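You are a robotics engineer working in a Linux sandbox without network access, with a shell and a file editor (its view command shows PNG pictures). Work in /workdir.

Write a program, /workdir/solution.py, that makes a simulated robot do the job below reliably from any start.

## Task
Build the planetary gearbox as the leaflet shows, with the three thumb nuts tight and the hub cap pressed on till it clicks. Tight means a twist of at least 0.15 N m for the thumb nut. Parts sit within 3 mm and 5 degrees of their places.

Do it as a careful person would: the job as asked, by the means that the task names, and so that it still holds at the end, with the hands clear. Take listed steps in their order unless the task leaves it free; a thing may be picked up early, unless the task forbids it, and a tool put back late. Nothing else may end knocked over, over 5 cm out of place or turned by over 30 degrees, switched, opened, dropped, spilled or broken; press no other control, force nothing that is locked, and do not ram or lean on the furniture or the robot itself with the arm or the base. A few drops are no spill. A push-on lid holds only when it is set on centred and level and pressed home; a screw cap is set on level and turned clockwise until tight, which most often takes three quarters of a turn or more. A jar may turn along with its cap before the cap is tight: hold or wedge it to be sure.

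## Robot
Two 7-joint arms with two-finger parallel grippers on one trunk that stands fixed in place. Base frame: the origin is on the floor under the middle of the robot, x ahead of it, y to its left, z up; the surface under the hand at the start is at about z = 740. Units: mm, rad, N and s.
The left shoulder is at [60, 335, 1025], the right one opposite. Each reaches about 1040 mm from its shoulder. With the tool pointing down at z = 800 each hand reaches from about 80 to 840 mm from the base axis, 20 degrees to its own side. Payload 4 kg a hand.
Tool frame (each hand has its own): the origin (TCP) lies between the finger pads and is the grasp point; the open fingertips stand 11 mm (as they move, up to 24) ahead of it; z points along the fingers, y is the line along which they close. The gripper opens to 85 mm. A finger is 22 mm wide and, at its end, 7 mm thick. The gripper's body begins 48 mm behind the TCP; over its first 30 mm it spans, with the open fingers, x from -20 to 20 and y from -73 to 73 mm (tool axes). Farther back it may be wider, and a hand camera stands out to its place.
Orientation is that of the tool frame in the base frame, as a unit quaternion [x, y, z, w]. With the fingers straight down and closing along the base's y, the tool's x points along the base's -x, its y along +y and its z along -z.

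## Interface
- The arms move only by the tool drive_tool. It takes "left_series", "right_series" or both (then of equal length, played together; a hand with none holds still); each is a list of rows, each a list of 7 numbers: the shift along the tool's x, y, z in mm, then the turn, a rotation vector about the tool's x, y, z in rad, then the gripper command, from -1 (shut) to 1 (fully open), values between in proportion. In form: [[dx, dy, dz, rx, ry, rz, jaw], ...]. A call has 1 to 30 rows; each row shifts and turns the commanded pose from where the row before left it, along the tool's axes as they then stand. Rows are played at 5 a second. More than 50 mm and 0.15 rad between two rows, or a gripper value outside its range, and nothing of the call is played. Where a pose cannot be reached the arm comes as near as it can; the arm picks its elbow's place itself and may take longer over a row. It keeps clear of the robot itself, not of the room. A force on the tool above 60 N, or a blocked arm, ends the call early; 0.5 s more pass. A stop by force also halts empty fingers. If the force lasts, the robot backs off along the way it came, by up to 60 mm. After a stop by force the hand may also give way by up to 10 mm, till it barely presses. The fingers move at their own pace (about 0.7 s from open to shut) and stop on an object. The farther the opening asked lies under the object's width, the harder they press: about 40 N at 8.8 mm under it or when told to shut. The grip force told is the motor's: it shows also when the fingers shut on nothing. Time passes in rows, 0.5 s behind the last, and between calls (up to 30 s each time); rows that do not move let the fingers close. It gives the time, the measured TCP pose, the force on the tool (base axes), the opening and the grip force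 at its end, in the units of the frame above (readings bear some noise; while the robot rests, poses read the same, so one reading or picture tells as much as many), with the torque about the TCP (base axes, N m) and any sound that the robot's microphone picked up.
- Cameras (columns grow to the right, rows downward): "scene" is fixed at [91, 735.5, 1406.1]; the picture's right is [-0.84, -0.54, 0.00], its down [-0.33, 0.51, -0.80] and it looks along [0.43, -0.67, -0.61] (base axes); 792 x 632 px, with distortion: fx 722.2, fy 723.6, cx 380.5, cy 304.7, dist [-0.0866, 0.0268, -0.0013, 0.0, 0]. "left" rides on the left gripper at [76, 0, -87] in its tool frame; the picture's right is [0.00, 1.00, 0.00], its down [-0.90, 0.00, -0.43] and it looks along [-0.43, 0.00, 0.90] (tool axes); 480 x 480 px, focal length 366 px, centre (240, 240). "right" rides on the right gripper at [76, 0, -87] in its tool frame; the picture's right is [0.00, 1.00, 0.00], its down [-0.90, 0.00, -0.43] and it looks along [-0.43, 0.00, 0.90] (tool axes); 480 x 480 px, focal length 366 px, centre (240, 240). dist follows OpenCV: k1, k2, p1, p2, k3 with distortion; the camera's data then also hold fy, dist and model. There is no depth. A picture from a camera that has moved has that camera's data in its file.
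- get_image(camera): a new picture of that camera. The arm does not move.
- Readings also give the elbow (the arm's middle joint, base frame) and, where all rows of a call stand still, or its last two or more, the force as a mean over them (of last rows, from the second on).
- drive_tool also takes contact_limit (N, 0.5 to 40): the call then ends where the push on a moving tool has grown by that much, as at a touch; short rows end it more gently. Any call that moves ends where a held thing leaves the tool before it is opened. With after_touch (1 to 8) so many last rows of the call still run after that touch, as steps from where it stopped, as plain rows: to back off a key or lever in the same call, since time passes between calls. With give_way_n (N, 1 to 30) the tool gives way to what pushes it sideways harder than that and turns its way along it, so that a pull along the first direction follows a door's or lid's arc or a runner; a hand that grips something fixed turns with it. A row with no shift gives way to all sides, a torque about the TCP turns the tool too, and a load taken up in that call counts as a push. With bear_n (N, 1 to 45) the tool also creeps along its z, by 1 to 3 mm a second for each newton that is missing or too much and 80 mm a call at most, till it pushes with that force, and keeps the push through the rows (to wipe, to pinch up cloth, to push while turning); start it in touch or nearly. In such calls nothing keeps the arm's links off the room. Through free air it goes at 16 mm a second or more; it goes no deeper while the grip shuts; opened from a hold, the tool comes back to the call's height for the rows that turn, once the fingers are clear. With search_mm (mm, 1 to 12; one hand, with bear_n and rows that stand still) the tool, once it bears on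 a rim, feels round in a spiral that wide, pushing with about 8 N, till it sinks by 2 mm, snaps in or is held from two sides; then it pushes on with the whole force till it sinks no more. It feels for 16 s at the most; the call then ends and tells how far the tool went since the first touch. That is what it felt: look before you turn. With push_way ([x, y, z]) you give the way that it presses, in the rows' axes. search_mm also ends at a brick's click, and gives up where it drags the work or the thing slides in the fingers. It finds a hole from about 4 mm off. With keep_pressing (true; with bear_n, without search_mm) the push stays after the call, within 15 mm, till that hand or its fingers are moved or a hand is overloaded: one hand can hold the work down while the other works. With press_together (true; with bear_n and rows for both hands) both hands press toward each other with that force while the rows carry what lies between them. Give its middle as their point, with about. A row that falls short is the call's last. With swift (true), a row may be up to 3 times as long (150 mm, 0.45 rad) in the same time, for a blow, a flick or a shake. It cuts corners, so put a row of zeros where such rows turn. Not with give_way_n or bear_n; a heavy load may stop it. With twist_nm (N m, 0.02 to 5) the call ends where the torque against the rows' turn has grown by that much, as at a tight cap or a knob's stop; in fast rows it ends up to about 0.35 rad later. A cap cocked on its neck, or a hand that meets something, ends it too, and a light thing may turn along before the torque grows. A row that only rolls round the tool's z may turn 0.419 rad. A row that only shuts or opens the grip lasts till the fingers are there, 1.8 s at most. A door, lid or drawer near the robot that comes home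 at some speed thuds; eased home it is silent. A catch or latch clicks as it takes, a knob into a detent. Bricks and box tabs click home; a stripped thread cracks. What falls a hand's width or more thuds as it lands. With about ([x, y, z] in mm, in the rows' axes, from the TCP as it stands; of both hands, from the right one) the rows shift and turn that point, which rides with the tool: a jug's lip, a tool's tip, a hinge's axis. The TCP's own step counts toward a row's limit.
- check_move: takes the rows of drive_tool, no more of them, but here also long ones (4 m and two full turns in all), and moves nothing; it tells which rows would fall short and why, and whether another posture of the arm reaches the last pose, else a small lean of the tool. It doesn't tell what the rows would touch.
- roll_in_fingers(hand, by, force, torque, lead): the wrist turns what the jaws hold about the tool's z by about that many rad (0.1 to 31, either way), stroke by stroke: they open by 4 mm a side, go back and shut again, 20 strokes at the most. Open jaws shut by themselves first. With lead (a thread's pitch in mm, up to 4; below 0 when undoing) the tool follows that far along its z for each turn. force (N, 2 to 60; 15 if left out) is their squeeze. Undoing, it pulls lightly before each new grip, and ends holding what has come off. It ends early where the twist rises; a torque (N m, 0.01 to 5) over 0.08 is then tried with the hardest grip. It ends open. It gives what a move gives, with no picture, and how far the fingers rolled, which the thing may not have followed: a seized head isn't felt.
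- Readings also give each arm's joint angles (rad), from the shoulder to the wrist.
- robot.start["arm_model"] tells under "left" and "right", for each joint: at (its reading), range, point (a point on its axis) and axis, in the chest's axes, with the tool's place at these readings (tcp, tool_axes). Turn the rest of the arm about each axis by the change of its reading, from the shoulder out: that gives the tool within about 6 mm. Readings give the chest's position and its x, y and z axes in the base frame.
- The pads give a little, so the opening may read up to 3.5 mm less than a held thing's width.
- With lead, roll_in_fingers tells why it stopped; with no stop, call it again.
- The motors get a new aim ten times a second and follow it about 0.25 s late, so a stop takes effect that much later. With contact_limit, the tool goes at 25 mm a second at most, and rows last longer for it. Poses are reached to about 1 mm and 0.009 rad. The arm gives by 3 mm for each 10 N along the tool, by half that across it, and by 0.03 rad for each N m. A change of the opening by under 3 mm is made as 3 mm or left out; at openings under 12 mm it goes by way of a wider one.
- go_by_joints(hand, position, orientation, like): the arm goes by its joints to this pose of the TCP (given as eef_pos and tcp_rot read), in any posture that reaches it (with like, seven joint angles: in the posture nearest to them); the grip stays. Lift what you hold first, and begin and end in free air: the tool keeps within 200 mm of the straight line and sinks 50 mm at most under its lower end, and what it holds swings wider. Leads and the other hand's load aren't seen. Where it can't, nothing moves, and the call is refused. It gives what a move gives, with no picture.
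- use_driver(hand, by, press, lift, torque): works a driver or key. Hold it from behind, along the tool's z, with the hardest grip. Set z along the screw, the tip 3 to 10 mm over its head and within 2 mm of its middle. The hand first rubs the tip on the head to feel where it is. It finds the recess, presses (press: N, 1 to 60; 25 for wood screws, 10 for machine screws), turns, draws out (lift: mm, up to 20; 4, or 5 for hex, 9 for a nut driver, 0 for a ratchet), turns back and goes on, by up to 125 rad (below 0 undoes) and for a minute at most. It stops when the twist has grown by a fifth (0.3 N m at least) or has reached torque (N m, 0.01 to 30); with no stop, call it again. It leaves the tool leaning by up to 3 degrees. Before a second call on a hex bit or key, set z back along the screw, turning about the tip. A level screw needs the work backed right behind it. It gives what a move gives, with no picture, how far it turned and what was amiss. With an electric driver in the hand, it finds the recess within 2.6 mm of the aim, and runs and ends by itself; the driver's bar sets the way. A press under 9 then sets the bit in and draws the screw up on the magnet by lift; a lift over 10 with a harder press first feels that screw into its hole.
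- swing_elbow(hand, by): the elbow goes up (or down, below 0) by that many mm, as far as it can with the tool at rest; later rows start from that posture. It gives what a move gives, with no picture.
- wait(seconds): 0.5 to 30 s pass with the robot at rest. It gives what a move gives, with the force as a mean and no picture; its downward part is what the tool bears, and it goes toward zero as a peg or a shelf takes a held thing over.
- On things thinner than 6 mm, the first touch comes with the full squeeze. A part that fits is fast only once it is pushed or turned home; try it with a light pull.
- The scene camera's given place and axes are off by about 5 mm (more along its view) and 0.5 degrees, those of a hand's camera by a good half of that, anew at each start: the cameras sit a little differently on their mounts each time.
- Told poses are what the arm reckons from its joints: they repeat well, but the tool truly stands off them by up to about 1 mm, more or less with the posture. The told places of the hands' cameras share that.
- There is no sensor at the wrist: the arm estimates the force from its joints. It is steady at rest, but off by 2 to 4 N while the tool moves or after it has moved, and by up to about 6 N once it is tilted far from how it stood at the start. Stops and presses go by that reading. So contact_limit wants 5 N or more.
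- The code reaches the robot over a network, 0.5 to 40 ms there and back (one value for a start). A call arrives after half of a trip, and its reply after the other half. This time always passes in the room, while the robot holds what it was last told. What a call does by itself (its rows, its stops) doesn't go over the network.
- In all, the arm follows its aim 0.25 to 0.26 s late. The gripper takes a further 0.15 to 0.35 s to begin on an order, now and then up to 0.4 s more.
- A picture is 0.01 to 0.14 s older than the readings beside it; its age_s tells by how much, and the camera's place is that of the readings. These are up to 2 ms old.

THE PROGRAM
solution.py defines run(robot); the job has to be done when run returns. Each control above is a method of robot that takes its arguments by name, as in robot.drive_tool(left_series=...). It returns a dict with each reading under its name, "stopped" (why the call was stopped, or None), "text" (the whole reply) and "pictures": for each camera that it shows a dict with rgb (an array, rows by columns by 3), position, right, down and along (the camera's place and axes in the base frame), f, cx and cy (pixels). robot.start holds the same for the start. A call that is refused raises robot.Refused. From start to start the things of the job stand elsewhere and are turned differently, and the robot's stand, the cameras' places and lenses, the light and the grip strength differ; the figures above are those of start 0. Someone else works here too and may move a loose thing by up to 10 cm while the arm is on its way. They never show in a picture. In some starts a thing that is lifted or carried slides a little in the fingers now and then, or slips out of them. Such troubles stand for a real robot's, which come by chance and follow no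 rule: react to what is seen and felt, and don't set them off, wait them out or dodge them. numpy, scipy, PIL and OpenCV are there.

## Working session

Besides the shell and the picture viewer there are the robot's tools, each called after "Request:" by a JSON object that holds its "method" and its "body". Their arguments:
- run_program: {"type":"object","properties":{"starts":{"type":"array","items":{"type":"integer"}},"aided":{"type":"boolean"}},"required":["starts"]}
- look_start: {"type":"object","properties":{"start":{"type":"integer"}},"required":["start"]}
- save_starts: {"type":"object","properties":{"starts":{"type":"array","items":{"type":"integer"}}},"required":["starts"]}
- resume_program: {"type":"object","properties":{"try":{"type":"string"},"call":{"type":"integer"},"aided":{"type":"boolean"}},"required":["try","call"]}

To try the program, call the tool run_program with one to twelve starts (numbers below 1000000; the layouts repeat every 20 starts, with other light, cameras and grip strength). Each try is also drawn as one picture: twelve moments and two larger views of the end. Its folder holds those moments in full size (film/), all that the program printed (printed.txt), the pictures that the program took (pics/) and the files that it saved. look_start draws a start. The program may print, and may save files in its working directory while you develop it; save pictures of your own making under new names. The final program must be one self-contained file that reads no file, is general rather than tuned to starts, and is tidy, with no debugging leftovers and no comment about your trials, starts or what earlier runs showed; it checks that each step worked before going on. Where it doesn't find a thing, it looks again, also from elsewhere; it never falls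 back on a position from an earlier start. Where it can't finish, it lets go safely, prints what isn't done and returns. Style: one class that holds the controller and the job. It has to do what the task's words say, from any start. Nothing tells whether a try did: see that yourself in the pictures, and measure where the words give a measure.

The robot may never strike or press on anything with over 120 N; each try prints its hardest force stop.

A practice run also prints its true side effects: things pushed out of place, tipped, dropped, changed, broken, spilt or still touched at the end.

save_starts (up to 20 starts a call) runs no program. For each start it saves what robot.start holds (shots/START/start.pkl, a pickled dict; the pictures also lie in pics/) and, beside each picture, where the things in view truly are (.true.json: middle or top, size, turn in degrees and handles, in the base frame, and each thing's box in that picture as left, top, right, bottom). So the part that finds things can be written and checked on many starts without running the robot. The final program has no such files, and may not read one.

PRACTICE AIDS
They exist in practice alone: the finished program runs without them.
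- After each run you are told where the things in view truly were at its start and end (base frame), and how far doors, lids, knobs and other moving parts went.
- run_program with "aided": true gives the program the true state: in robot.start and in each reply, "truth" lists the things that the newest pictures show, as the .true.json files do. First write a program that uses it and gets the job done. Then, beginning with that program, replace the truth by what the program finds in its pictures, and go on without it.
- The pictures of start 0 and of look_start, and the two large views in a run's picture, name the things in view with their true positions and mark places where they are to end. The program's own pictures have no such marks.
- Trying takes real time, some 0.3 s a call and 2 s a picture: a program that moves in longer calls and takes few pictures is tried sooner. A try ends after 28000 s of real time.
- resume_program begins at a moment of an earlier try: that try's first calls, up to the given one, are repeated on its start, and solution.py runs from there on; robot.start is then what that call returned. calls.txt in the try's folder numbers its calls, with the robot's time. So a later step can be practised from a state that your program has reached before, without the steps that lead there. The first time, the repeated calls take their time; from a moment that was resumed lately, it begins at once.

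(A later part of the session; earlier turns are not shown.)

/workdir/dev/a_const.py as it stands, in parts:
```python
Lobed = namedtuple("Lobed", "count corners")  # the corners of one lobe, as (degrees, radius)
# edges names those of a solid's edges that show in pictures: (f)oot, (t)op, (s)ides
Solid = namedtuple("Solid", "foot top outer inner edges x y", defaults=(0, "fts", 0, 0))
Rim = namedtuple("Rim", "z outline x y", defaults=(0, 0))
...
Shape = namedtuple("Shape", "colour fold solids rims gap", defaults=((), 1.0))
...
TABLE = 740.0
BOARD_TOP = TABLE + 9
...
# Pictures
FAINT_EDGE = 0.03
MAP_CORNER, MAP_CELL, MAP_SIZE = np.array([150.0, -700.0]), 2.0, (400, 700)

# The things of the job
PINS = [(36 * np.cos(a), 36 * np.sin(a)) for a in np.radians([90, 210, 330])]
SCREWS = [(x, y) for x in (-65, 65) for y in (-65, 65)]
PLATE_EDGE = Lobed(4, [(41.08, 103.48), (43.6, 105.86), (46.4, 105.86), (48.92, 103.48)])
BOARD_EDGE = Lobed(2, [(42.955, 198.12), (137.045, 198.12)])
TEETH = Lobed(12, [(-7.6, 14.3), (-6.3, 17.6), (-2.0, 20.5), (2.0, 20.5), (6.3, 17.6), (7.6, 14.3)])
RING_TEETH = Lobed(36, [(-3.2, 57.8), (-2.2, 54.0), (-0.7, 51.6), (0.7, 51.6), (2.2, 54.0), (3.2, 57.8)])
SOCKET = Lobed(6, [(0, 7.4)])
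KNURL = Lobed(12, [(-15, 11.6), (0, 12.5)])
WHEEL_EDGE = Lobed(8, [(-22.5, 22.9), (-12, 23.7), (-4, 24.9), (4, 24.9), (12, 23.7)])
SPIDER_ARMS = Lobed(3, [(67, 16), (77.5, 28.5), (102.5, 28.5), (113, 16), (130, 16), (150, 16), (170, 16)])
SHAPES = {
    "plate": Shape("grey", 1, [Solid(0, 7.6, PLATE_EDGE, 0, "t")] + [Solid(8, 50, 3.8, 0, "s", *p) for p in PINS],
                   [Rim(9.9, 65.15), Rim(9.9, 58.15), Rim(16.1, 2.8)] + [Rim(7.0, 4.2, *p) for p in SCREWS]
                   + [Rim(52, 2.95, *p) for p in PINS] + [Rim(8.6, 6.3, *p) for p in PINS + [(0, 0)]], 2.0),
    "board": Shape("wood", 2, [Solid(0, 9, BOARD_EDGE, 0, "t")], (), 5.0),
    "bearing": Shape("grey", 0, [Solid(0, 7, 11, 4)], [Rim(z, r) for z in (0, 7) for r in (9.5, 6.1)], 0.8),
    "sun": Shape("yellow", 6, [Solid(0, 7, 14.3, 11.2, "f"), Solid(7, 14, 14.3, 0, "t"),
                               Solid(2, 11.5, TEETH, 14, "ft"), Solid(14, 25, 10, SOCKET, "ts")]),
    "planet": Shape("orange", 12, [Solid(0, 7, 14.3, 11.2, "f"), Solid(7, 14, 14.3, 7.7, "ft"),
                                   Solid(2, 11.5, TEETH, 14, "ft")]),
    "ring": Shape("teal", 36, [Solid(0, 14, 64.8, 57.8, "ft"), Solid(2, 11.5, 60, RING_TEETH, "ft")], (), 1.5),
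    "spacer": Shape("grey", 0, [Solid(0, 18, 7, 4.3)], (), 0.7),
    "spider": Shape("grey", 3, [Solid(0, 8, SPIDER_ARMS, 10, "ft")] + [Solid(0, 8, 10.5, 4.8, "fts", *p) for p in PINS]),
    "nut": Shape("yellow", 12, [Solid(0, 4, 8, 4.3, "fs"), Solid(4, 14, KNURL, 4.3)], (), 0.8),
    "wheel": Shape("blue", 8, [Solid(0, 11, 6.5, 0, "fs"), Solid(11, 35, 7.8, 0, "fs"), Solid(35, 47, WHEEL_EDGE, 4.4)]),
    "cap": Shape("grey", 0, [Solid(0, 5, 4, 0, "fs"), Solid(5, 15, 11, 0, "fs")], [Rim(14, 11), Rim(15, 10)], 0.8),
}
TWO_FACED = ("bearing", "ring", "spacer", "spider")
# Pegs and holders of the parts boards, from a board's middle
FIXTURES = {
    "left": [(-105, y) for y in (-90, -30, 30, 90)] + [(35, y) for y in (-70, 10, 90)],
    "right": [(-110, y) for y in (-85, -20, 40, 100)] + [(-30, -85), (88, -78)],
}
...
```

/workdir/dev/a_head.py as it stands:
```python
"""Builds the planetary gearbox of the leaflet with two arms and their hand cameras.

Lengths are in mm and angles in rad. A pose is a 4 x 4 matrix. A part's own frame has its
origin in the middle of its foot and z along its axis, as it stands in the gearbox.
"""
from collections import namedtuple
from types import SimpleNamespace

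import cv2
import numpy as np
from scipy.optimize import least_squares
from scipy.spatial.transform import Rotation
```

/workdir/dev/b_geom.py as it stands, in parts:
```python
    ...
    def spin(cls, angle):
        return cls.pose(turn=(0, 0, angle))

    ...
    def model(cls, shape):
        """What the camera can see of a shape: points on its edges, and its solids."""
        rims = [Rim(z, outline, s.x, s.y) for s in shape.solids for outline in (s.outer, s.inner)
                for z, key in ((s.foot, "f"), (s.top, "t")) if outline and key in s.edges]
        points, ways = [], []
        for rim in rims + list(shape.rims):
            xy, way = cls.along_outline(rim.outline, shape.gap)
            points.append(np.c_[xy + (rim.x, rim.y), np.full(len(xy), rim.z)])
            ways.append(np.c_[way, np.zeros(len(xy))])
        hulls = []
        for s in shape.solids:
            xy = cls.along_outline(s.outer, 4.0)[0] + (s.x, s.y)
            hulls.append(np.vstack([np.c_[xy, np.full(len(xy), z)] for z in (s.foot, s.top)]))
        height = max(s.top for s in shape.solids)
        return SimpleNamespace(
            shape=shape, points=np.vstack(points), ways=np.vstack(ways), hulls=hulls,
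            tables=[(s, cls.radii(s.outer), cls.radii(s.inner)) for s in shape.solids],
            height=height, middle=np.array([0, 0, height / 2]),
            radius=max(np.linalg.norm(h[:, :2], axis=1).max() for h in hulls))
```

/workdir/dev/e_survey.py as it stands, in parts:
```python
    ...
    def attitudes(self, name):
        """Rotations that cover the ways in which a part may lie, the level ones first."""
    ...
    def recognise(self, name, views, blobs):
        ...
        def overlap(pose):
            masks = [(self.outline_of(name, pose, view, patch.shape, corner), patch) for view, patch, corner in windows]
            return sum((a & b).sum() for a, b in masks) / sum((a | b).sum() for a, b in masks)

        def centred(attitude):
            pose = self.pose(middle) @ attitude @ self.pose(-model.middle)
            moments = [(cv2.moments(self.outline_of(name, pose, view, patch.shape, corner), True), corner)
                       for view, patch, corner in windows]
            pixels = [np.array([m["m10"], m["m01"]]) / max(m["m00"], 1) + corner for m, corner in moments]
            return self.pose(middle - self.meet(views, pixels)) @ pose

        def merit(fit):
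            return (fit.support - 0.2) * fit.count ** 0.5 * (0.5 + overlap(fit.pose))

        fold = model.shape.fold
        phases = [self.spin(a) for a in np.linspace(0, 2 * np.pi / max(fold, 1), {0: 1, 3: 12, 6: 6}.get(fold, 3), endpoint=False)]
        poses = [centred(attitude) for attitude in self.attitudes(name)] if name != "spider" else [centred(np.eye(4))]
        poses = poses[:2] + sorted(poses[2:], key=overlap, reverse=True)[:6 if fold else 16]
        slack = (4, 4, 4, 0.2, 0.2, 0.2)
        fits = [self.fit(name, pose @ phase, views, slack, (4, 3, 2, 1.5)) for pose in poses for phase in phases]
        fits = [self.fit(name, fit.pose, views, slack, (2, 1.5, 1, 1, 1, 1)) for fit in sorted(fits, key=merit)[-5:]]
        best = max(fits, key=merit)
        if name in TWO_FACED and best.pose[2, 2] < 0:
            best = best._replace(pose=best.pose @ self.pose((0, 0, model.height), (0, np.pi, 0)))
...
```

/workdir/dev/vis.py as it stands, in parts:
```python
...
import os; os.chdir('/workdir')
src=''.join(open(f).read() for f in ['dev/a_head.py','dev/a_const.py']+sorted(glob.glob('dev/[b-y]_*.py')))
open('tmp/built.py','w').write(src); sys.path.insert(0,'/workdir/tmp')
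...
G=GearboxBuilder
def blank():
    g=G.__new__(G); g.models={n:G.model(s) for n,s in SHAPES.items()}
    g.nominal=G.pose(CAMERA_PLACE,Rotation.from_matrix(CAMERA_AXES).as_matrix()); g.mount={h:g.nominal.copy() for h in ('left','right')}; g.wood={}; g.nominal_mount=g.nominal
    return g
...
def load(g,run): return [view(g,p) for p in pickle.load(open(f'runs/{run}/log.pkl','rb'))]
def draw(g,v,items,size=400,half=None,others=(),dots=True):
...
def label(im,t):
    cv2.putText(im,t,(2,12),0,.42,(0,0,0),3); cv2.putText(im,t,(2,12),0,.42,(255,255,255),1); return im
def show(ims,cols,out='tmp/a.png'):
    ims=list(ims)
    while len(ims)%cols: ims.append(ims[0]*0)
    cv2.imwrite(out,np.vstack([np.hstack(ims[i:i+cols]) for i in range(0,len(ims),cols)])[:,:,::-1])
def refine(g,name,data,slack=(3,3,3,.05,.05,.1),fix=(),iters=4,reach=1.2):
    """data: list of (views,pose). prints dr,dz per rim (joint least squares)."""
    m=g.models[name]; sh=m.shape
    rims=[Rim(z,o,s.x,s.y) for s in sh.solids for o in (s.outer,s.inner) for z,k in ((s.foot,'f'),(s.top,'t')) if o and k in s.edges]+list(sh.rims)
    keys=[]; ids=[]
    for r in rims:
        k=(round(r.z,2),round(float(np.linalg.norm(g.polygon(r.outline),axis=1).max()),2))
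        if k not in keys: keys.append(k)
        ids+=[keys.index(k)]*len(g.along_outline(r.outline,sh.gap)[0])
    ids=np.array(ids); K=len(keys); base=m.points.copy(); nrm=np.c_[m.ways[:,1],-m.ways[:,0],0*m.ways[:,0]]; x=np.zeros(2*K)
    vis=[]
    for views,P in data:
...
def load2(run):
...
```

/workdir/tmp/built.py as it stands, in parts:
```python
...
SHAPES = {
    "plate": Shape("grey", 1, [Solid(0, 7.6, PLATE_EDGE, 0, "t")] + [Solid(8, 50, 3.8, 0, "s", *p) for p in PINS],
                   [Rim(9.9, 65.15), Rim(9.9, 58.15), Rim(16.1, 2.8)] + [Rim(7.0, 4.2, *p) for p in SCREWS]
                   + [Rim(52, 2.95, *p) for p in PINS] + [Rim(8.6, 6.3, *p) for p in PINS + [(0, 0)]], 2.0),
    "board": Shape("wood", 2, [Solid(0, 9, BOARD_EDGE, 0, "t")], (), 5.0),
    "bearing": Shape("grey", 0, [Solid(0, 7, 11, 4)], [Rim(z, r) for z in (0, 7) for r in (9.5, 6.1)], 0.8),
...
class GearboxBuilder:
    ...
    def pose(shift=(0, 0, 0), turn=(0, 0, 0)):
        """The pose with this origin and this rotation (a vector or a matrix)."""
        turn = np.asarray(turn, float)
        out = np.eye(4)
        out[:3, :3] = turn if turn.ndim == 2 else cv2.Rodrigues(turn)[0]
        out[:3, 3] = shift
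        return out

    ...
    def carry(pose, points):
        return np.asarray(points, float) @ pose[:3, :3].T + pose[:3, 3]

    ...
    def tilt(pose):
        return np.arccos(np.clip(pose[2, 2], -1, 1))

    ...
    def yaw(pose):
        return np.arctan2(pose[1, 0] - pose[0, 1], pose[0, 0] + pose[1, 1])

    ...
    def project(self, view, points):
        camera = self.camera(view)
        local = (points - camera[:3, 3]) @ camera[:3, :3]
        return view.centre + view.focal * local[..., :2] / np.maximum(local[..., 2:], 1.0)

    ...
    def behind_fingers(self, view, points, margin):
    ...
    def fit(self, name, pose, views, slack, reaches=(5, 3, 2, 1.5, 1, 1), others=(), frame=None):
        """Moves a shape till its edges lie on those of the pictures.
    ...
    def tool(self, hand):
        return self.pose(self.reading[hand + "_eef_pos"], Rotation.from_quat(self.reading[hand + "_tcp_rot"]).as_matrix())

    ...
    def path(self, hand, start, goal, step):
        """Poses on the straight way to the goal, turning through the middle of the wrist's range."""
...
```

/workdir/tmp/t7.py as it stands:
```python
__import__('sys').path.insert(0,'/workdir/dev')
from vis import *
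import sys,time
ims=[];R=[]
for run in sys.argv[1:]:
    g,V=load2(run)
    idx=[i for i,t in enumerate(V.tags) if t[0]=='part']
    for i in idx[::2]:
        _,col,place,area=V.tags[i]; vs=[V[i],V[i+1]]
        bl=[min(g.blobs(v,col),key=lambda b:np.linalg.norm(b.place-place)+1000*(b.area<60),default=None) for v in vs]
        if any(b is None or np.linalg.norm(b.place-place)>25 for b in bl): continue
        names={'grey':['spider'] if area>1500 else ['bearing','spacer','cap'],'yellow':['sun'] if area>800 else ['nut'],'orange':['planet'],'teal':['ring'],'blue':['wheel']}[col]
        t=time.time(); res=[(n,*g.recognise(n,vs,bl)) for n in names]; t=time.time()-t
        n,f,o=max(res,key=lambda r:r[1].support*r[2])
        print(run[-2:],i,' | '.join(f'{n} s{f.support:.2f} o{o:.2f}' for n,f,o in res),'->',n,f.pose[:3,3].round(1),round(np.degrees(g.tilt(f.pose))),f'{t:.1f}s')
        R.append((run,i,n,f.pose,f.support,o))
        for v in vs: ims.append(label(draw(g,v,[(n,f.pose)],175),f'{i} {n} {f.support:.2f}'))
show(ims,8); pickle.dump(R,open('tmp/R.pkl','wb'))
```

View /workdir/tmp/a.png

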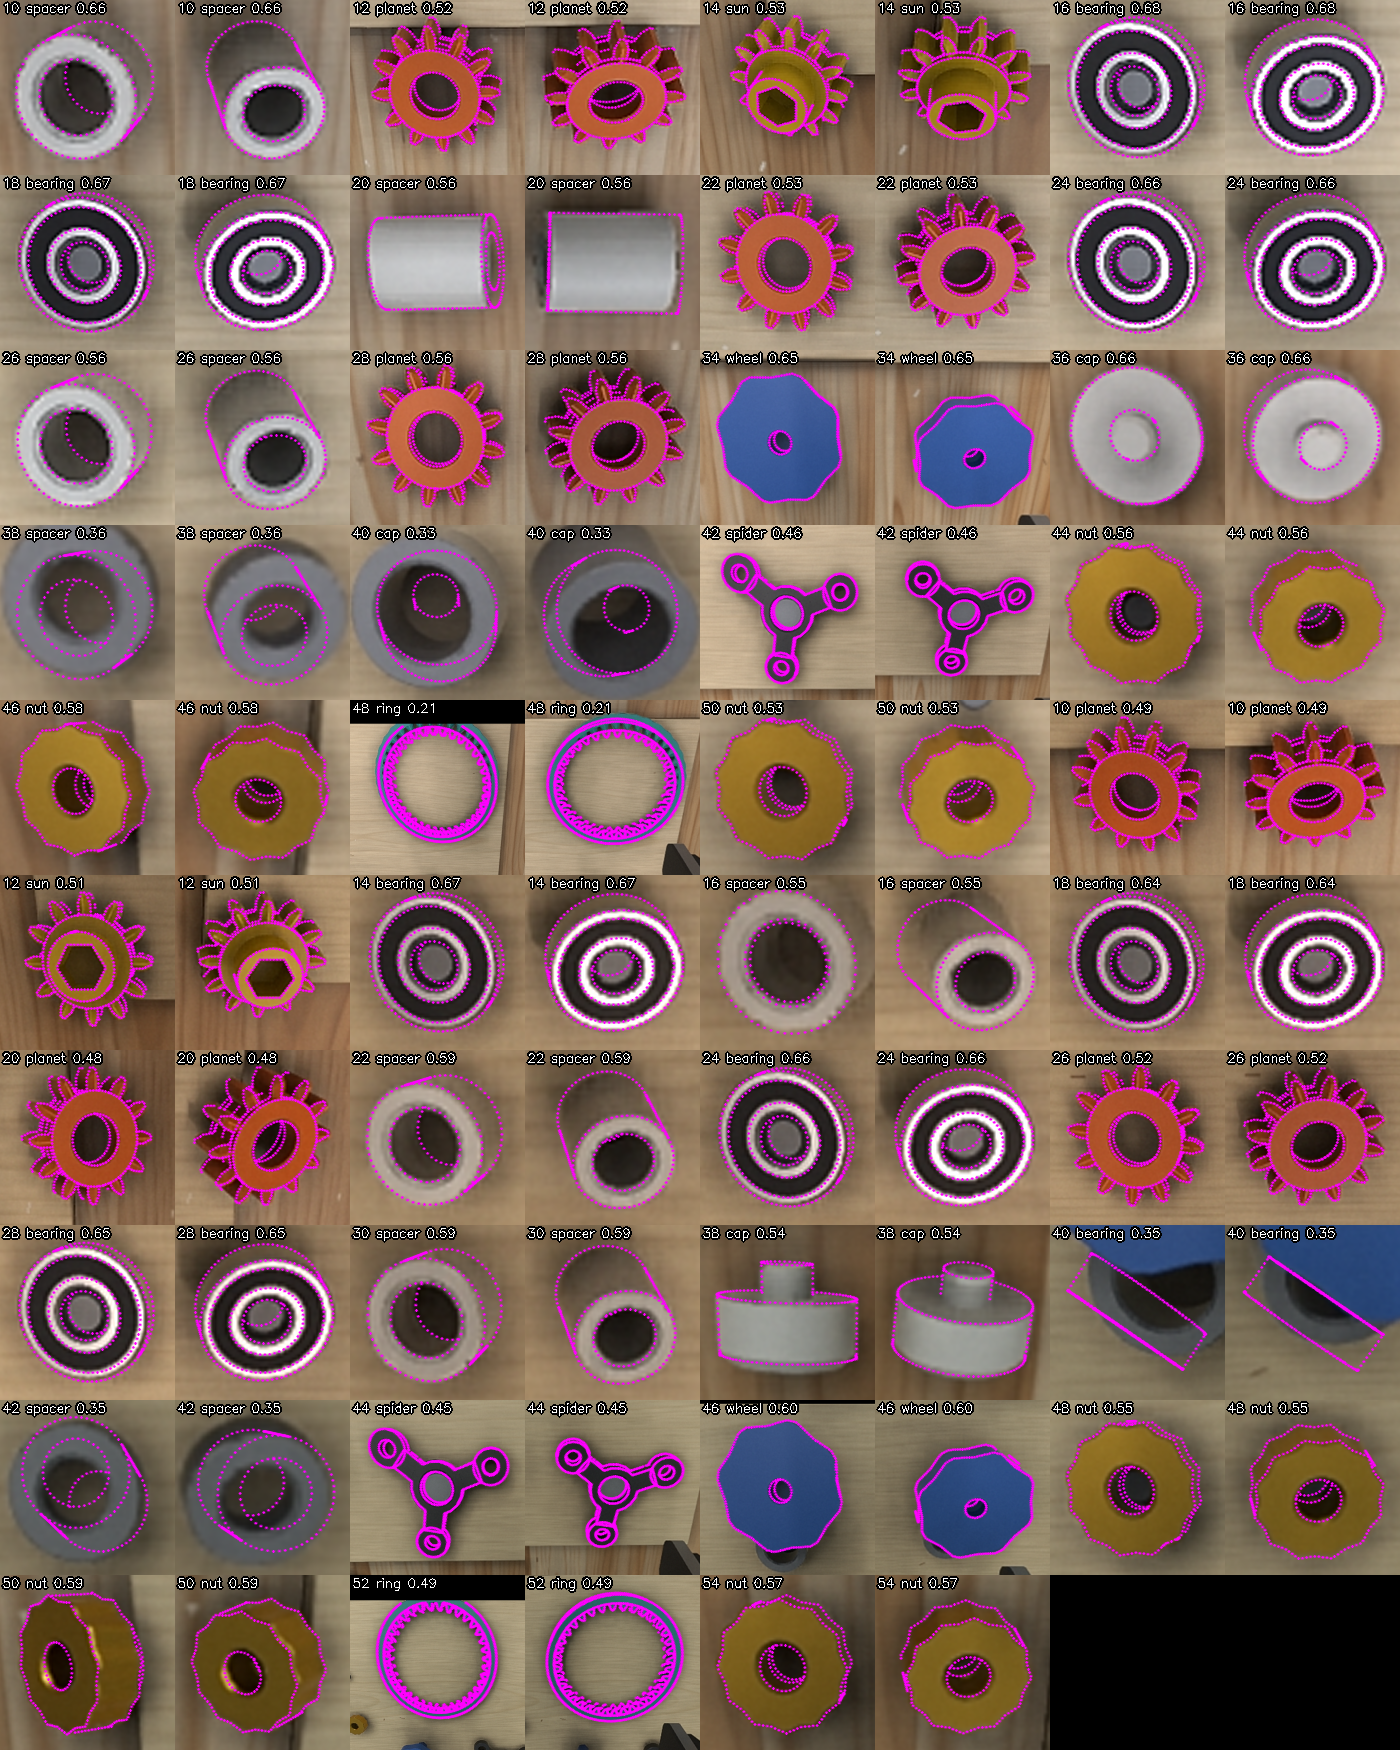

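```bash
cd /workdir && python3 tmp/t7.py 009_start0 009_start1 009_start3 009_start8 009_start13 > tmp/o.txt; grep -E "^t[013] " tmp/o.txt | cut -c1-150; cat > tmp/t8.py <<'E'
__import__('sys').path.insert(0,'/workdir/dev')
from vis import *
R=pickle.load(open('tmp/R.pkl','rb')); L={r:load2(r) for r in set(x[0] for x in R)}
g=blank()
for name in ['bearing','sun','planet','ring','spacer','spider','nut','wheel']:
    data=[]
    for run,i,n,P,s,o in R:
        if n!=name or s<.43 or g.tilt(P)>np.radians(6): continue
        gg,V=L[run]; vs=[V[i],V[i+1]]
        for v in vs: v.tool=v.tool@gg.mount[v.hand]@np.linalg.inv(g.nominal); v.width=200
        z={'bearing':754.5,'spider':754}.get(n, 749 if P[2,3]>744.5 else 740)
        Q=g.pose((*P[:2,3],z),(0,0,g.yaw(P))); data.append((vs,g.fit(n,Q,vs,(2,2,.01,1e-3,1e-3,.1),(2,1.5,1,1)).pose))
    print(len(data),end=' '); refine(g,name,data,slack=(2,2,.2,.002,.002,.1),iters=6)
E
python3 tmp/t8.py
```

```text
t0 10 bearing s0.25 o0.36 | spacer s0.63 o0.77 | cap s0.20 o0.34 -> spacer [538.5 461.  740.5] 11 0.8s
t0 12 planet s0.53 o0.79 -> planet [621.2 431.3 749.3] 2 0.6s
t0 14 bearing s0.66 o0.88 | spacer s0.52 o0.71 | cap s0.62 o0.84 -> bearing [405.  390.3 754.2] 1 0.8s
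t0 16 sun s0.54 o0.76 -> sun [451.  378.  749.7] 0 1.1s
t0 18 bearing s0.66 o0.88 | spacer s0.53 o0.61 | cap s0.62 o0.84 -> bearing [404.9 330.2 754.3] 2 0.8s
t0 20 planet s0.53 o0.75 -> planet [452.7 282.4 749.5] 4 0.7s
t0 22 bearing s0.65 o0.89 | spacer s0.54 o0.59 | cap s0.63 o0.85 -> bearing [404.8 269.9 754.4] 3 0.8s
t0 24 bearing s0.25 o0.37 | spacer s0.62 o0.73 | cap s0.21 o0.36 -> spacer [560.2 261.2 748.5] 1 0.8s
t0 26 planet s0.52 o0.76 -> planet [475.5 220.6 749.1] 4 0.6s
t0 28 bearing s0.65 o0.87 | spacer s0.54 o0.60 | cap s0.63 o0.84 -> bearing [404.8 209.7 755.1] 4 0.8s
t0 30 bearing s0.25 o0.37 | spacer s0.42 o0.75 | cap s0.21 o0.35 -> spacer [529.4 202.4 753.4] 11 0.8s
t0 36 bearing s0.37 o0.95 | spacer s0.35 o0.74 | cap s0.52 o0.91 -> cap [ 425.3 -372.5  741.3] 32 0.8s
t0 38 wheel s0.67 o0.97 -> wheel [ 335.  -322.5  739.7] 2 0.5s
t0 40 bearing s0.28 o0.67 | spacer s0.34 o0.71 | cap s0.32 o0.63 -> spacer [ 399.1 -318.8  737.7] 4 0.8s
t0 42 bearing s0.24 o0.65 | spacer s0.30 o0.36 | cap s0.33 o0.67 -> cap [ 476.1 -312.5  768.1] 148 0.8s
t0 44 spider s0.44 o0.79 -> spider [ 589.7 -310.3  753.7] 1 0.5s
t0 46 nut s0.54 o0.87 -> nut [ 399.5 -250.3  749.1] 2 0.4s
t0 48 nut s0.53 o0.87 -> nut [ 401.6 -206.7  748.3] 2 0.4s
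t0 50 ring s0.46 o0.58 -> ring [ 576.8 -175.5  748.3] 1 0.3s
t0 52 nut s0.54 o0.86 -> nut [400.  -93.7 746.8] 51 0.4s
t1 10 bearing s0.24 o0.53 | spacer s0.48 o0.70 | cap s0.24 o0.36 -> spacer [546.8 488.5 752.7] 23 0.8s
t1 12 bearing s0.67 o0.88 | spacer s0.52 o0.71 | cap s0.62 o0.84 -> bearing [454.7 440.6 754.4] 1 0.8s
t1 14 planet s0.54 o0.71 -> planet [509.3 420.8 749.1] 4 0.6s
t1 16 bearing s0.66 o0.87 | spacer s0.53 o0.60 | cap s0.64 o0.84 -> bearing [454.7 380.3 754.7] 3 0.8s
t1 18 sun s0.53 o0.78 -> sun [666.8 368.3 749.2] 0 1.2s
t1 20 bearing s0.65 o0.86 | spacer s0.53 o0.61 | cap s0.62 o0.83 -> bearing [454.5 320.2 754.9] 3 0.8s
t1 22 bearing s0.26 o0.36 | spacer s0.42 o0.72 | cap s0.22 o0.34 -> spacer [622.8 306.8 753.8] 11 0.8s
t1 24 planet s0.54 o0.74 -> planet [571.1 298.6 749.6] 3 0.6s
t1 26 bearing s0.66 o0.87 | spacer s0.52 o0.70 | cap s0.64 o0.84 -> bearing [454.7 260.5 754.7] 3 0.8s
t1 28 bearing s0.26 o0.37 | spacer s0.58 o0.77 | cap s0.26 o0.37 -> spacer [602.3 239.  748.5] 9 0.8s
t1 30 planet s0.54 o0.75 -> planet [516.6 226.6 749.7] 4 0.6s
t1 36 wheel s0.46 o0.86 -> wheel [ 496.3 -312.2  753.8] 75 0.5s
t1 38 bearing s0.40 o0.93 | spacer s0.31 o0.73 | cap s0.56 o0.92 -> cap [ 415.5 -331.4  757.6] 175 0.8s
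t1 40 bearing s0.26 o0.66 | spacer s0.31 o0.37 | cap s0.32 o0.68 -> cap [ 526.5 -260.5  771.1] 151 0.8s
t1 42 bearing s0.29 o0.64 | spacer s0.34 o0.77 | cap s0.33 o0.61 -> spacer [ 452.6 -267.   742.8] 19 0.8s
t1 44 spider s0.43 o0.80 -> spider [ 640.9 -259.5  753.8] 0 0.5s
t1 46 nut s0.62 o0.88 -> nut [ 408.  -138.6  741.7] 16 0.4s
t1 48 ring s0.20 o0.50 -> ring [604.7 -99.2 739.2] 6 0.3s
t1 50 nut s0.56 o0.88 -> nut [501.4 -79.  749. ] 4 0.4s
t1 52 nut s0.57 o0.87 -> nut [408.1 -70.6 742.1] 17 0.4s
t3 10 bearing s0.29 o0.69 | spacer s0.61 o0.82 | cap s0.29 o0.56 -> spacer [685.6 381.1 745.5] 84 0.8s
t3 12 planet s0.52 o0.72 -> planet [491.9 337.1 749.9] 5 0.6s
t3 14 bearing s0.65 o0.86 | spacer s0.53 o0.61 | cap s0.61 o0.84 -> bearing [435.8 334.8 754.6] 3 0.8s
t3 16 sun s0.51 o0.78 -> sun [611.5 301.5 749.1] 0 1.1s
t3 18 bearing s0.65 o0.87 | spacer s0.53 o0.61 | cap s0.63 o0.84 -> bearing [434.6 274.7 754.4] 3 0.8s
t3 20 planet s0.52 o0.74 -> planet [530.1 251.6 749.1] 4 0.6s
t3 22 bearing s0.23 o0.37 | spacer s0.46 o0.70 | cap s0.21 o0.33 -> spacer [471.  244.2 750.3] 25 0.7s
t3 24 bearing s0.64 o0.87 | spacer s0.52 o0.61 | cap s0.63 o0.84 -> bearing [433.5 214.6 755. ] 3 0.7s
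t3 26 bearing s0.27 o0.37 | spacer s0.44 o0.76 | cap s0.28 o0.36 -> spacer [609.6 162.6 748.8] 18 0.7s
t3 28 bearing s0.63 o0.87 | spacer s0.55 o0.61 | cap s0.58 o0.83 -> bearing [432.3 154.2 755.8] 3 0.7s
t3 30 planet s0.53 o0.79 -> planet [475.4  -6.5 740.3] 4 0.6s
t3 36 bearing s0.39 o0.95 | spacer s0.33 o0.73 | cap s0.54 o0.93 -> cap [ 453.9 -447.7  757.4] 176 0.7s
t3 40 wheel s0.60 o0.96 -> wheel [ 538.8 -360.2  748.9] 2 0.4s
t3 42 bearing s0.30 o0.68 | spacer s0.32 o0.75 | cap s0.35 o0.61 -> spacer [ 466.6 -361.6  743.3] 20 0.7s
t3 44 spider s0.46 o0.80 -> spider [ 654.7 -354.4  754. ] 0 0.4s
t3 46 nut s0.58 o0.89 -> nut [ 464.4 -295.1  748.8] 7 0.3s
t3 48 nut s0.62 o0.91 -> nut [ 405.3 -281.4  739.3] 6 0.3s
t3 50 ring s0.22 o0.53 -> ring [ 574.2 -224.5  743.2] 6 0.2s
t3 52 nut s0.57 o0.89 -> nut [ 438.6 -144.4  748.7] 3 0.3s
19 bearing
  0: z 0 -> -1.50   r 11.0 -> 9.96   support 0.60 n 1566
  1: z 7 -> 7.64   r 11.0 -> 10.54   support 0.85 n 3268
  2: z 0 -> 5.75   r 4.0 -> 2.87   support 0.87 n 526
  3: z 7 -> 7.51   r 4.0 -> 4.63   support 0.90 n 1178
  4: z 0 -> 0.00   r 9.5 -> 9.50   support 0.00 n 0
  5: z 0 -> 0.00   r 6.1 -> 6.10   support 0.00 n 0
  6: z 7 -> 7.62   r 9.5 -> 9.31   support 0.91 n 2812
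  7: z 7 -> 7.66   r 6.1 -> 6.21   support 0.91 n 1786
4 sun
  0: z 0 -> -0.37   r 14.3 -> 14.34   support 0.36 n 96
  1: z 0 -> 0.00   r 11.2 -> 11.20   support 0.00 n 0
  2: z 14 -> 13.83   r 14.3 -> 14.60   support 0.53 n 634
  3: z 2 -> 1.48   r 20.5 -> 20.55   support 0.40 n 552
  4: z 11.5 -> 12.00   r 20.5 -> 20.82   support 0.61 n 1450
  5: z 2 -> 2.00   r 14.0 -> 14.00   support 0.00 n 0
  6: z 11.5 -> 11.50   r 14.0 -> 14.00   support 0.00 n 0
  7: z 25 -> 24.96   r 10.0 -> 10.09   support 0.73 n 496
  8: z 25 -> 25.02   r 7.4 -> 7.21   support 0.87 n 352
12 planet
  0: z 0 -> -0.90   r 14.3 -> 13.83   support 0.35 n 282
  1: z 0 -> 0.19   r 11.2 -> 10.95   support 0.79 n 96
  2: z 7 -> 13.74   r 14.3 -> 14.64   support 0.85 n 375
  3: z 14 -> 13.89   r 14.3 -> 14.60   support 0.69 n 2136
  4: z 7 -> 6.55   r 7.7 -> 7.86   support 0.61 n 602
  5: z 14 -> 13.22   r 7.7 -> 7.52   support 0.80 n 1152
  6: z 2 -> 1.23   r 20.5 -> 20.39   support 0.43 n 1648
  7: z 11.5 -> 12.00   r 20.5 -> 20.82   support 0.64 n 4457
  8: z 2 -> 2.00   r 14.0 -> 14.00   support 0.00 n 0
  9: z 11.5 -> 11.50   r 14.0 -> 14.00   support 0.00 n 0
2 ring
  0: z 0 -> 2.98   r 64.8 -> 63.72   support 0.67 n 140
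  1: z 14 -> 13.59   r 64.8 -> 64.40   support 0.77 n 990
  2: z 0 -> -1.47   r 57.8 -> 58.31   support 0.33 n 229
  3: z 14 -> 15.11   r 57.8 -> 57.07   support 0.50 n 923
  4: z 2 -> 2.00   r 60.0 -> 60.00   support 0.00 n 0
  5: z 11.5 -> 11.50   r 60.0 -> 60.00   support 0.00 n 0
  6: z 2 -> 0.52   r 57.8 -> 58.06   support 0.39 n 802
  7: z 11.5 -> 13.40   r 57.8 -> 57.19   support 0.62 n 1680
5 spacer
  0: z 0 -> -0.02   r 7.0 -> 6.81   support 0.51 n 318
  1: z 18 -> 17.93   r 7.0 -> 6.84   support 0.75 n 620
  2: z 0 -> -1.23   r 4.3 -> 4.81   support 0.55 n 93
  3: z 18 -> 17.32   r 4.3 -> 4.18   support 0.86 n 380
5 spider
  0: z 0 -> 0.46   r 28.5 -> 28.95   support 0.49 n 558
  1: z 8 -> 7.53   r 28.5 -> 29.10   support 0.46 n 1770
  2: z 0 -> 5.62   r 10.0 -> 9.13   support 0.87 n 333
  3: z 8 -> 8.49   r 10.0 -> 9.34   support 0.57 n 620
  4: z 0 -> -0.15   r 10.5 -> 10.18   support 0.71 n 601
  5: z 8 -> 7.05   r 10.5 -> 10.47   support 0.61 n 1950
  6: z 0 -> -1.01   r 4.8 -> 5.38   support 0.46 n 434
  7: z 8 -> 7.80   r 4.8 -> 5.51   support 0.63 n 900
9 nut
  0: z 0 -> 0.00   r 8.0 -> 8.00   support 0.00 n 0
  1: z 0 -> 1.78   r 4.3 -> 4.28   support 0.57 n 202
  2: z 4 -> 3.36   r 12.5 -> 11.83   support 0.50 n 761
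  3: z 14 -> 14.24   r 12.5 -> 12.46   support 0.68 n 1764
  4: z 4 -> 2.17   r 4.3 -> 4.21   support 0.50 n 244
  5: z 14 -> 13.39   r 4.3 -> 4.54   support 0.77 n 594
4 wheel
  0: z 0 -> 0.00   r 6.5 -> 6.50   support 0.00 n 0
  1: z 11 -> 11.00   r 7.8 -> 7.80   support 0.00 n 0
  2: z 35 -> 35.34   r 24.9 -> 24.63   support 0.71 n 397
  3: z 47 -> 46.78   r 24.9 -> 25.07   support 0.75 n 1232
  4: z 35 -> 36.54   r 4.4 -> 5.23   support 0.29 n 83
  5: z 47 -> 46.32   r 4.4 -> 4.26   support 0.81 n 216
```

```bash
cd /workdir && cat > tmp/t9.py <<'E'
__import__('sys').path.insert(0,'/workdir/dev')
from vis import *
for run in ['009_start0','009_start1','009_start3','009_start8','009_start13']:
    g,V=load2(run); out={'left':[],'right':[]}
    for i in range(len(V)):
        v=V[i]; r=[]
        gx,gy=np.meshgrid(np.arange(-140,141,6.),np.arange(-130,131,6.))
        P=np.vstack([g.carry(B,np.c_[gx.ravel(),gy.ravel(),0*gx.ravel()+9]) for B in g.boards]); px=g.project(v,P); ok=((px>5)&(px<474)).all(1)&~g.behind_fingers(v,P,5)
        warm=(v.light>50)&(v.hue.sum(2)>.15)
        if ok.sum()>150:
            q=px[ok].astype(int); h=v.hue[q[:,1],q[:,0]]; out[v.hand].append(np.r_[np.median(h,0),np.median(v.hue[warm],0),np.median(v.light[q[:,1],q[:,0]])])
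    for h in out:
        a=np.array(out[h]); print(run,h,g.wood[h],'board min',a[:,[0,1,4]].min(0),'max',a[:,[0,1,4]].max(0),'view med',a[:,2:4].min(0),a[:,2:4].max(0))
E
python3 tmp/t9.py; cat shots/0/pics/000_scene.true.json | head -c 900
```

```text
009_start0 left [0.1 0.2] board min [  0.05   0.17 129.54] max [  0.06   0.19 178.13] view med [0.06 0.18] [0.13 0.25]
009_start0 right [0.12 0.22] board min [  0.07   0.18 112.88] max [  0.08   0.2  164.07] view med [0.09 0.2 ] [0.17 0.27]
009_start1 left [0.13 0.21] board min [  0.09   0.19 145.9 ] max [  0.1    0.2  192.81] view med [0.1  0.19] [0.14 0.23]
009_start1 right [0.07 0.19] board min [  0.02   0.16 137.63] max [  0.03   0.17 186.85] view med [0.03 0.17] [0.09 0.23]
009_start3 left [0.17 0.22] board min [  0.13   0.19 145.89] max [  0.14   0.21 195.47] view med [0.14 0.2 ] [0.22 0.27]
009_start3 right [0.08 0.2 ] board min [  0.03   0.16 126.66] max [  0.04   0.18 155.68] view med [0.04 0.18] [0.1  0.23]
009_start8 left [0.13 0.18] board min [  0.08   0.15 150.83] max [  0.09   0.16 189.52] view med [0.09 0.16] [0.18 0.23]
009_start8 right [0.15 0.21] board min [  0.1    0.17 136.28] max [  0.12   0.18 174.46] view med [0.11 0.19] [0.18 0.24]
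009_start13 left [0.19 0.27] board min [  0.17   0.26 128.49] max [  0.17   0.28 151.63] view med [0.17 0.27] [0.26 0.33]
009_start13 right [0.12 0.24] board min [  0.07   0.21 113.42] max [  0.08   0.23 138.67] view med [0.08 0.23] [0.17 0.28]
{"time_s": 0.0, "things": [{"name": "gearbox plate", "centre": [608.0, 38.0, 766.0], "size": [156.0, 156.0, 52.0], "yaw": 82.0, "tilt": 0, "foot_top_z": [740.0, 792.0], "box": [269, 258, 409, 347]}, {"name": "ball bearing", "centre": [405.0, 390.0, 758.0], "size": [22.0, 22.0, 7.0], "yaw": -90.0, "tilt": 0, "foot_top_z": [755.0, 762.0], "box": [293, 510, 314, 531]}, {"name": "ball bearing", "centre": [405.0, 330.0, 758.0], "size": [22.0, 22.0, 7.0], "yaw": -90.0, "tilt": 0, "foot_top_z": [755.0, 762.0], "box": [327, 474, 347, 493]}, {"name": "ball bearing", "centre": [405.0, 270.0, 758.0], "size": [22.0, 22.0, 7.0], "yaw": -90.0, "tilt": 0, "foot_top_z": [755.0, 762.0], "box": [357, 440, 375, 457]}, {"name": "ball bearing", "centre": [405.0, 210.0, 758.0], "size": [22.0, 22.0, 7.0], "yaw": -90.0, "tilt": 0, "foot_top_z": [755.0, 762.0], "box": [384, 409, 402, 425]}, {"name": "planet gear
```

```bash
cd /workdir && python3 - <<'E'
import re
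p='dev/a_const.py'; s=open(p).read()
a=s.index('SHAPES = {'); b=s.index('TWO_FACED')
s=s[:a]+'''SHAPES = {
    "plate": Shape("grey", 1, [Solid(0, 7.6, PLATE_EDGE, 0, "t")] + [Solid(8, 50, 3.8, 0, "s", *p) for p in PINS],
                   [Rim(9.9, 65.15), Rim(9.9, 58.15), Rim(16.1, 2.8)] + [Rim(7.0, 4.2, *p) for p in SCREWS]
                   + [Rim(52, 2.95, *p) for p in PINS] + [Rim(8.6, 6.3, *p) for p in PINS + [(0, 0)]], 2.0),
    "board": Shape("wood", 2, [Solid(0, 9, BOARD_EDGE, 0, "t")], (), 5.0),
    "bearing": Shape("grey", 0, [Solid(0, 7, 10.9, 4.6, "s")],
                     [Rim(z, r) for z in (0, 7) for r in (10.55, 9.35, 6.2, 4.6)], 0.8),
    "sun": Shape("yellow", 6, [Solid(0, 7, 14.3, 11, "f"), Solid(7, 13.9, 14.6, 0, "t"), Solid(1.5, 12, TEETH, 14, "ft"),
                               Solid(14, 25, 10.1, SOCKET, "ts")], [Rim(0, 11), Rim(25, SOCKET)]),
    "planet": Shape("orange", 12, [Solid(0, 7, 14.3, 11, "f"), Solid(7, 13.9, 14.6, 7.9, "t"), Solid(1.5, 12, TEETH, 14, "ft")],
                    [Rim(0, 11), Rim(6.8, 7.8), Rim(13.3, 7.55)]),
    "ring": Shape("teal", 36, [Solid(0, 13.6, 64.4, 57.5, "ft"), Solid(0.8, 13.2, 60, RING_TEETH, "")],
                  [Rim(0.8, RING_TEETH), Rim(13.2, RING_TEETH)], 1.5),
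    "spacer": Shape("grey", 0, [Solid(0, 18, 6.85, 4.7)], [Rim(0.6, 4.2), Rim(17.4, 4.2)], 0.7),
    "spider": Shape("grey", 3, [Solid(0.3, 7.7, SPIDER_ARMS, 9.4, "ft")] + [Solid(0.3, 7.7, 10.4, 5.5, "fts", *p) for p in PINS],
                    [Rim(z, r, *p) for z in (0, 8) for r, p in zip((9.4, 5.5, 5.5, 5.5), [(0, 0)] + PINS)]),
    "nut": Shape("yellow", 12, [Solid(0, 4, 8, 5, "fs"), Solid(4, 14.1, KNURL, 5)], [Rim(0.6, 4.55), Rim(13.4, 4.55)], 0.8),
    "wheel": Shape("blue", 8, [Solid(0, 11, 6.5, 0, "fs"), Solid(11, 35, 7.8, 0, "fs"), Solid(35.3, 46.8, WHEEL_EDGE, 4.7)],
                   [Rim(46.3, 4.25)]),
    "cap": Shape("grey", 0, [Solid(0, 5, 4, 0, "fs"), Solid(5, 14, 11, 0, "fts")], [Rim(15, 9.5)], 0.8),
}
'''+s[b:]
s=s.replace("[(-7.6, 14.3), (-6.3, 17.6), (-2.0, 20.5), (2.0, 20.5), (6.3, 17.6), (7.6, 14.3)]","[(-7.9, 14.5), (-6.6, 17.7), (-2.4, 20.7), (2.4, 20.7), (6.6, 17.7), (7.9, 14.5)]")
s=s.replace("[(-3.2, 57.8), (-2.2, 54.0), (-0.7, 51.6), (0.7, 51.6), (2.2, 54.0), (3.2, 57.8)]","[(-3.5, 57.3), (-2.5, 53.8), (-1.0, 51.2), (1.0, 51.2), (2.5, 53.8), (3.5, 57.3)]")
s=s.replace("SOCKET = Lobed(6, [(0, 7.4)])","SOCKET = Lobed(6, [(0, 7.2)])")
s=s.replace("# edges names those of a solid's edges that show in pictures","# edges names those of a solid's outer edges that show in pictures")
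open(p,'w').write(s)
p='dev/b_geom.py'; s=open(p).read()
s=s.replace('''        rims = [Rim(z, outline, s.x, s.y) for s in shape.solids for outline in (s.outer, s.inner)
                for z, key in ((s.foot, "f"), (s.top, "t")) if outline and key in s.edges]
''','''        rims = [Rim(z, s.outer, s.x, s.y) for s in shape.solids
                for z, key in ((s.foot, "f"), (s.top, "t")) if key in s.edges]
''')
open(p,'w').write(s)
p='dev/vis.py'; s=open(p).read()
s=s.replace("for o in (s.outer,s.inner) for z,k","for o in (s.outer,) for z,k")
open(p,'w').write(s)
p='dev/e_survey.py'; s=open(p).read()
a=s.index("        fold = model.shape.fold\n")
s=s[:a]+'''        def best_fit(poses, slack):
            fits = [self.fit(name, pose @ phase, views, slack, (4, 3, 2, 1.5)) for pose in poses for phase in phases]
            return max((self.fit(name, fit.pose, views, slack, (2, 1.5, 1, 1, 1, 1)) for fit in sorted(fits, key=merit)[-5:]), key=merit)

        fold = model.shape.fold
        phases = [self.spin(a) for a in np.linspace(0, 2 * np.pi / max(fold, 1), {0: 1, 3: 12, 6: 6}.get(fold, 3), endpoint=False)]
        poses = [centred(attitude) for attitude in self.attitudes(name)]
        level = [pose for pose in poses if abs(pose[2, 2]) > 0.999]
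        level += [self.pose((*middle[:2], z)) for z in (TABLE, BOARD_TOP)]
        leaning = sorted((pose for pose in poses if abs(pose[2, 2]) < 0.999), key=overlap, reverse=True)
        best = best_fit(level, (4, 4, 4, 1e-3, 1e-3, 0.2))
        free = best_fit([best.pose] + leaning[:6 if fold else 16], (4, 4, 4, 0.2, 0.2, 0.2))
        if abs(free.pose[2, 2]) < np.cos(LEVEL) and merit(free) > 1.05 * merit(best):
            best = free
        if name in TWO_FACED and best.pose[2, 2] < 0:
            best = best._replace(pose=best.pose @ self.pose((0, 0, model.height), (0, np.pi, 0)))
        return best, overlap(best.pose)
'''
open(p,'w').write(s)
p='dev/a_const.py'; s=open(p).read()
s=s.replace("FAINT_EDGE = 0.03\n","FAINT_EDGE = 0.03\nLEVEL = np.radians(7)\n")
open(p,'w').write(s)
E
python3 tmp/t7.py 009_start0 009_start1 009_start3 009_start8 009_start13 > tmp/o.txt; awk '{n=split($0,a,"-> "); split(a[2],b," "); name=b[1]; m=match($0,name" s[0-9.]+ o[0-9.]+"); print name, substr($0,RSTART+length(name),RLENGTH-length(name)), $1,$2, a[2]}' tmp/o.txt | sort | grep -vE "^bearing" | cut -c1-90 | awk '{$6=""; print}' | paste - - | column -t -s$'\t'
```

```text
bash: column: command not found
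```

```bash
cd /workdir && cat > tmp/t10.py <<'E'
__import__('sys').path.insert(0,'/workdir/dev')
from vis import *
R=pickle.load(open('tmp/R.pkl','rb'))
for name in SHAPES:
    r=[x for x in R if x[2]==name]
    if r: print(name,'; '.join(f"{x[0][9:]}/{x[1]} s{x[4]:.2f} o{x[5]:.2f} z{x[3][2,3]:.1f} t{np.degrees(G.tilt(x[3])):.0f}" for x in r))
E
python3 tmp/t10.py
```

```text
bearing 0/14 s0.83 o0.89 z754.8 t0; 0/18 s0.82 o0.89 z754.7 t0; 0/22 s0.81 o0.90 z754.7 t0; 0/28 s0.83 o0.90 z755.4 t0; 1/12 s0.82 o0.89 z755.0 t0; 1/16 s0.81 o0.89 z755.1 t0; 1/20 s0.82 o0.88 z755.4 t0; 1/26 s0.83 o0.88 z755.2 t0; 3/14 s0.81 o0.88 z755.0 t0; 3/18 s0.77 o0.88 z754.8 t0; 3/24 s0.77 o0.88 z755.3 t0; 3/28 s0.81 o0.88 z756.4 t0; 8/16 s0.83 o0.88 z754.9 t0; 8/18 s0.82 o0.87 z755.4 t0; 8/24 s0.82 o0.87 z755.4 t0; 13/14 s0.85 o0.87 z755.1 t0; 13/18 s0.82 o0.87 z755.2 t0; 13/24 s0.84 o0.88 z755.1 t0; 13/28 s0.84 o0.86 z756.0 t0; 13/40 s0.35 o0.48 z777.7 t74
sun 0/16 s0.58 o0.74 z749.4 t0; 1/18 s0.58 o0.76 z749.0 t0; 3/16 s0.55 o0.76 z748.8 t0; 8/14 s0.59 o0.88 z748.1 t24; 13/12 s0.56 o0.79 z748.6 t0
planet 0/12 s0.58 o0.77 z749.0 t0; 0/20 s0.58 o0.73 z749.1 t0; 0/26 s0.57 o0.74 z748.9 t0; 1/14 s0.57 o0.69 z748.7 t0; 1/24 s0.57 o0.73 z749.2 t0; 1/30 s0.57 o0.73 z749.3 t0; 3/12 s0.54 o0.70 z749.5 t0; 3/20 s0.56 o0.71 z748.9 t0; 3/30 s0.57 o0.77 z740.0 t0; 8/12 s0.63 o0.82 z745.1 t15; 8/22 s0.61 o0.76 z748.8 t0; 8/28 s0.61 o0.78 z739.7 t0; 13/10 s0.60 o0.83 z745.7 t18; 13/20 s0.58 o0.81 z747.8 t24; 13/26 s0.58 o0.76 z749.7 t0
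ring 0/50 s0.55 o0.58 z749.3 t0; 1/48 s0.57 o0.57 z749.0 t0; 3/50 s0.55 o0.57 z749.0 t0; 8/48 s0.57 o0.57 z749.3 t0; 13/52 s0.58 o0.97 z749.6 t0
spacer 0/10 s0.68 o0.73 z740.3 t0; 0/24 s0.66 o0.74 z748.8 t0; 0/30 s0.63 o0.74 z748.5 t0; 0/40 s0.36 o0.75 z744.3 t19; 1/10 s0.64 o0.74 z748.7 t0; 1/22 s0.67 o0.73 z748.8 t0; 1/28 s0.67 o0.75 z748.6 t0; 1/42 s0.36 o0.74 z742.5 t19; 3/10 s0.62 o0.83 z745.7 t84; 3/22 s0.63 o0.72 z747.9 t0; 3/26 s0.65 o0.72 z749.1 t0; 3/42 s0.36 o0.74 z739.1 t23; 8/10 s0.69 o0.72 z739.7 t0; 8/20 s0.55 o0.90 z746.6 t87; 8/26 s0.62 o0.70 z749.2 t0; 8/38 s0.34 o0.72 z738.2 t0; 13/16 s0.63 o0.70 z748.8 t0; 13/22 s0.62 o0.71 z748.7 t0; 13/30 s0.63 o0.70 z748.6 t0; 13/42 s0.38 o0.75 z743.6 t19
spider 0/44 s0.50 o0.80 z753.7 t0; 1/44 s0.49 o0.81 z754.0 t0; 3/44 s0.50 o0.81 z754.1 t0; 8/42 s0.50 o0.80 z753.6 t0; 13/44 s0.50 o0.80 z753.9 t0
nut 0/46 s0.56 o0.86 z749.2 t0; 0/48 s0.55 o0.87 z748.3 t0; 0/52 s0.56 o0.85 z746.7 t51; 1/46 s0.67 o0.88 z741.7 t17; 1/50 s0.59 o0.88 z748.9 t0; 1/52 s0.61 o0.87 z742.2 t18; 3/46 s0.59 o0.88 z749.1 t0; 3/48 s0.63 o0.89 z739.5 t0; 3/52 s0.60 o0.88 z748.8 t0; 8/44 s0.59 o0.87 z749.5 t0; 8/46 s0.63 o0.86 z742.6 t18; 8/50 s0.59 o0.87 z749.5 t0; 13/48 s0.58 o0.87 z750.0 t0; 13/50 s0.62 o0.88 z745.8 t44; 13/54 s0.61 o0.89 z740.1 t0
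wheel 0/38 s0.70 o0.97 z740.0 t0; 1/36 s0.56 o0.87 z753.7 t75; 3/40 s0.63 o0.96 z749.3 t0; 8/34 s0.69 o0.97 z740.6 t0; 13/46 s0.65 o0.97 z749.8 t0
cap 0/36 s0.55 o0.94 z741.6 t32; 0/42 s0.33 o0.66 z768.0 t148; 1/38 s0.56 o0.91 z738.9 t0; 1/40 s0.33 o0.67 z771.0 t151; 3/36 s0.53 o0.92 z738.7 t0; 8/36 s0.67 o0.94 z755.2 t169; 8/40 s0.33 o0.67 z768.0 t147; 13/38 s0.56 o0.81 z750.6 t89
```

```bash
cd /workdir && cat > tmp/t11.py <<'E'
__import__('sys').path.insert(0,'/workdir/dev')
from vis import *
R=pickle.load(open('tmp/R.pkl','rb')); ims=[]
for run,i,n,P,s,o in R:
    if n=='cap' and s>.45:
        g,V=load2(run)
        for k in (0,1):
            for d in (False,True): ims.append(label(draw(g,V[i+k],[(n,P)],240,dots=d),f'{run[9:]}'))
show(ims,4)
E
python3 tmp/t11.py
```

```text
(no output)
```

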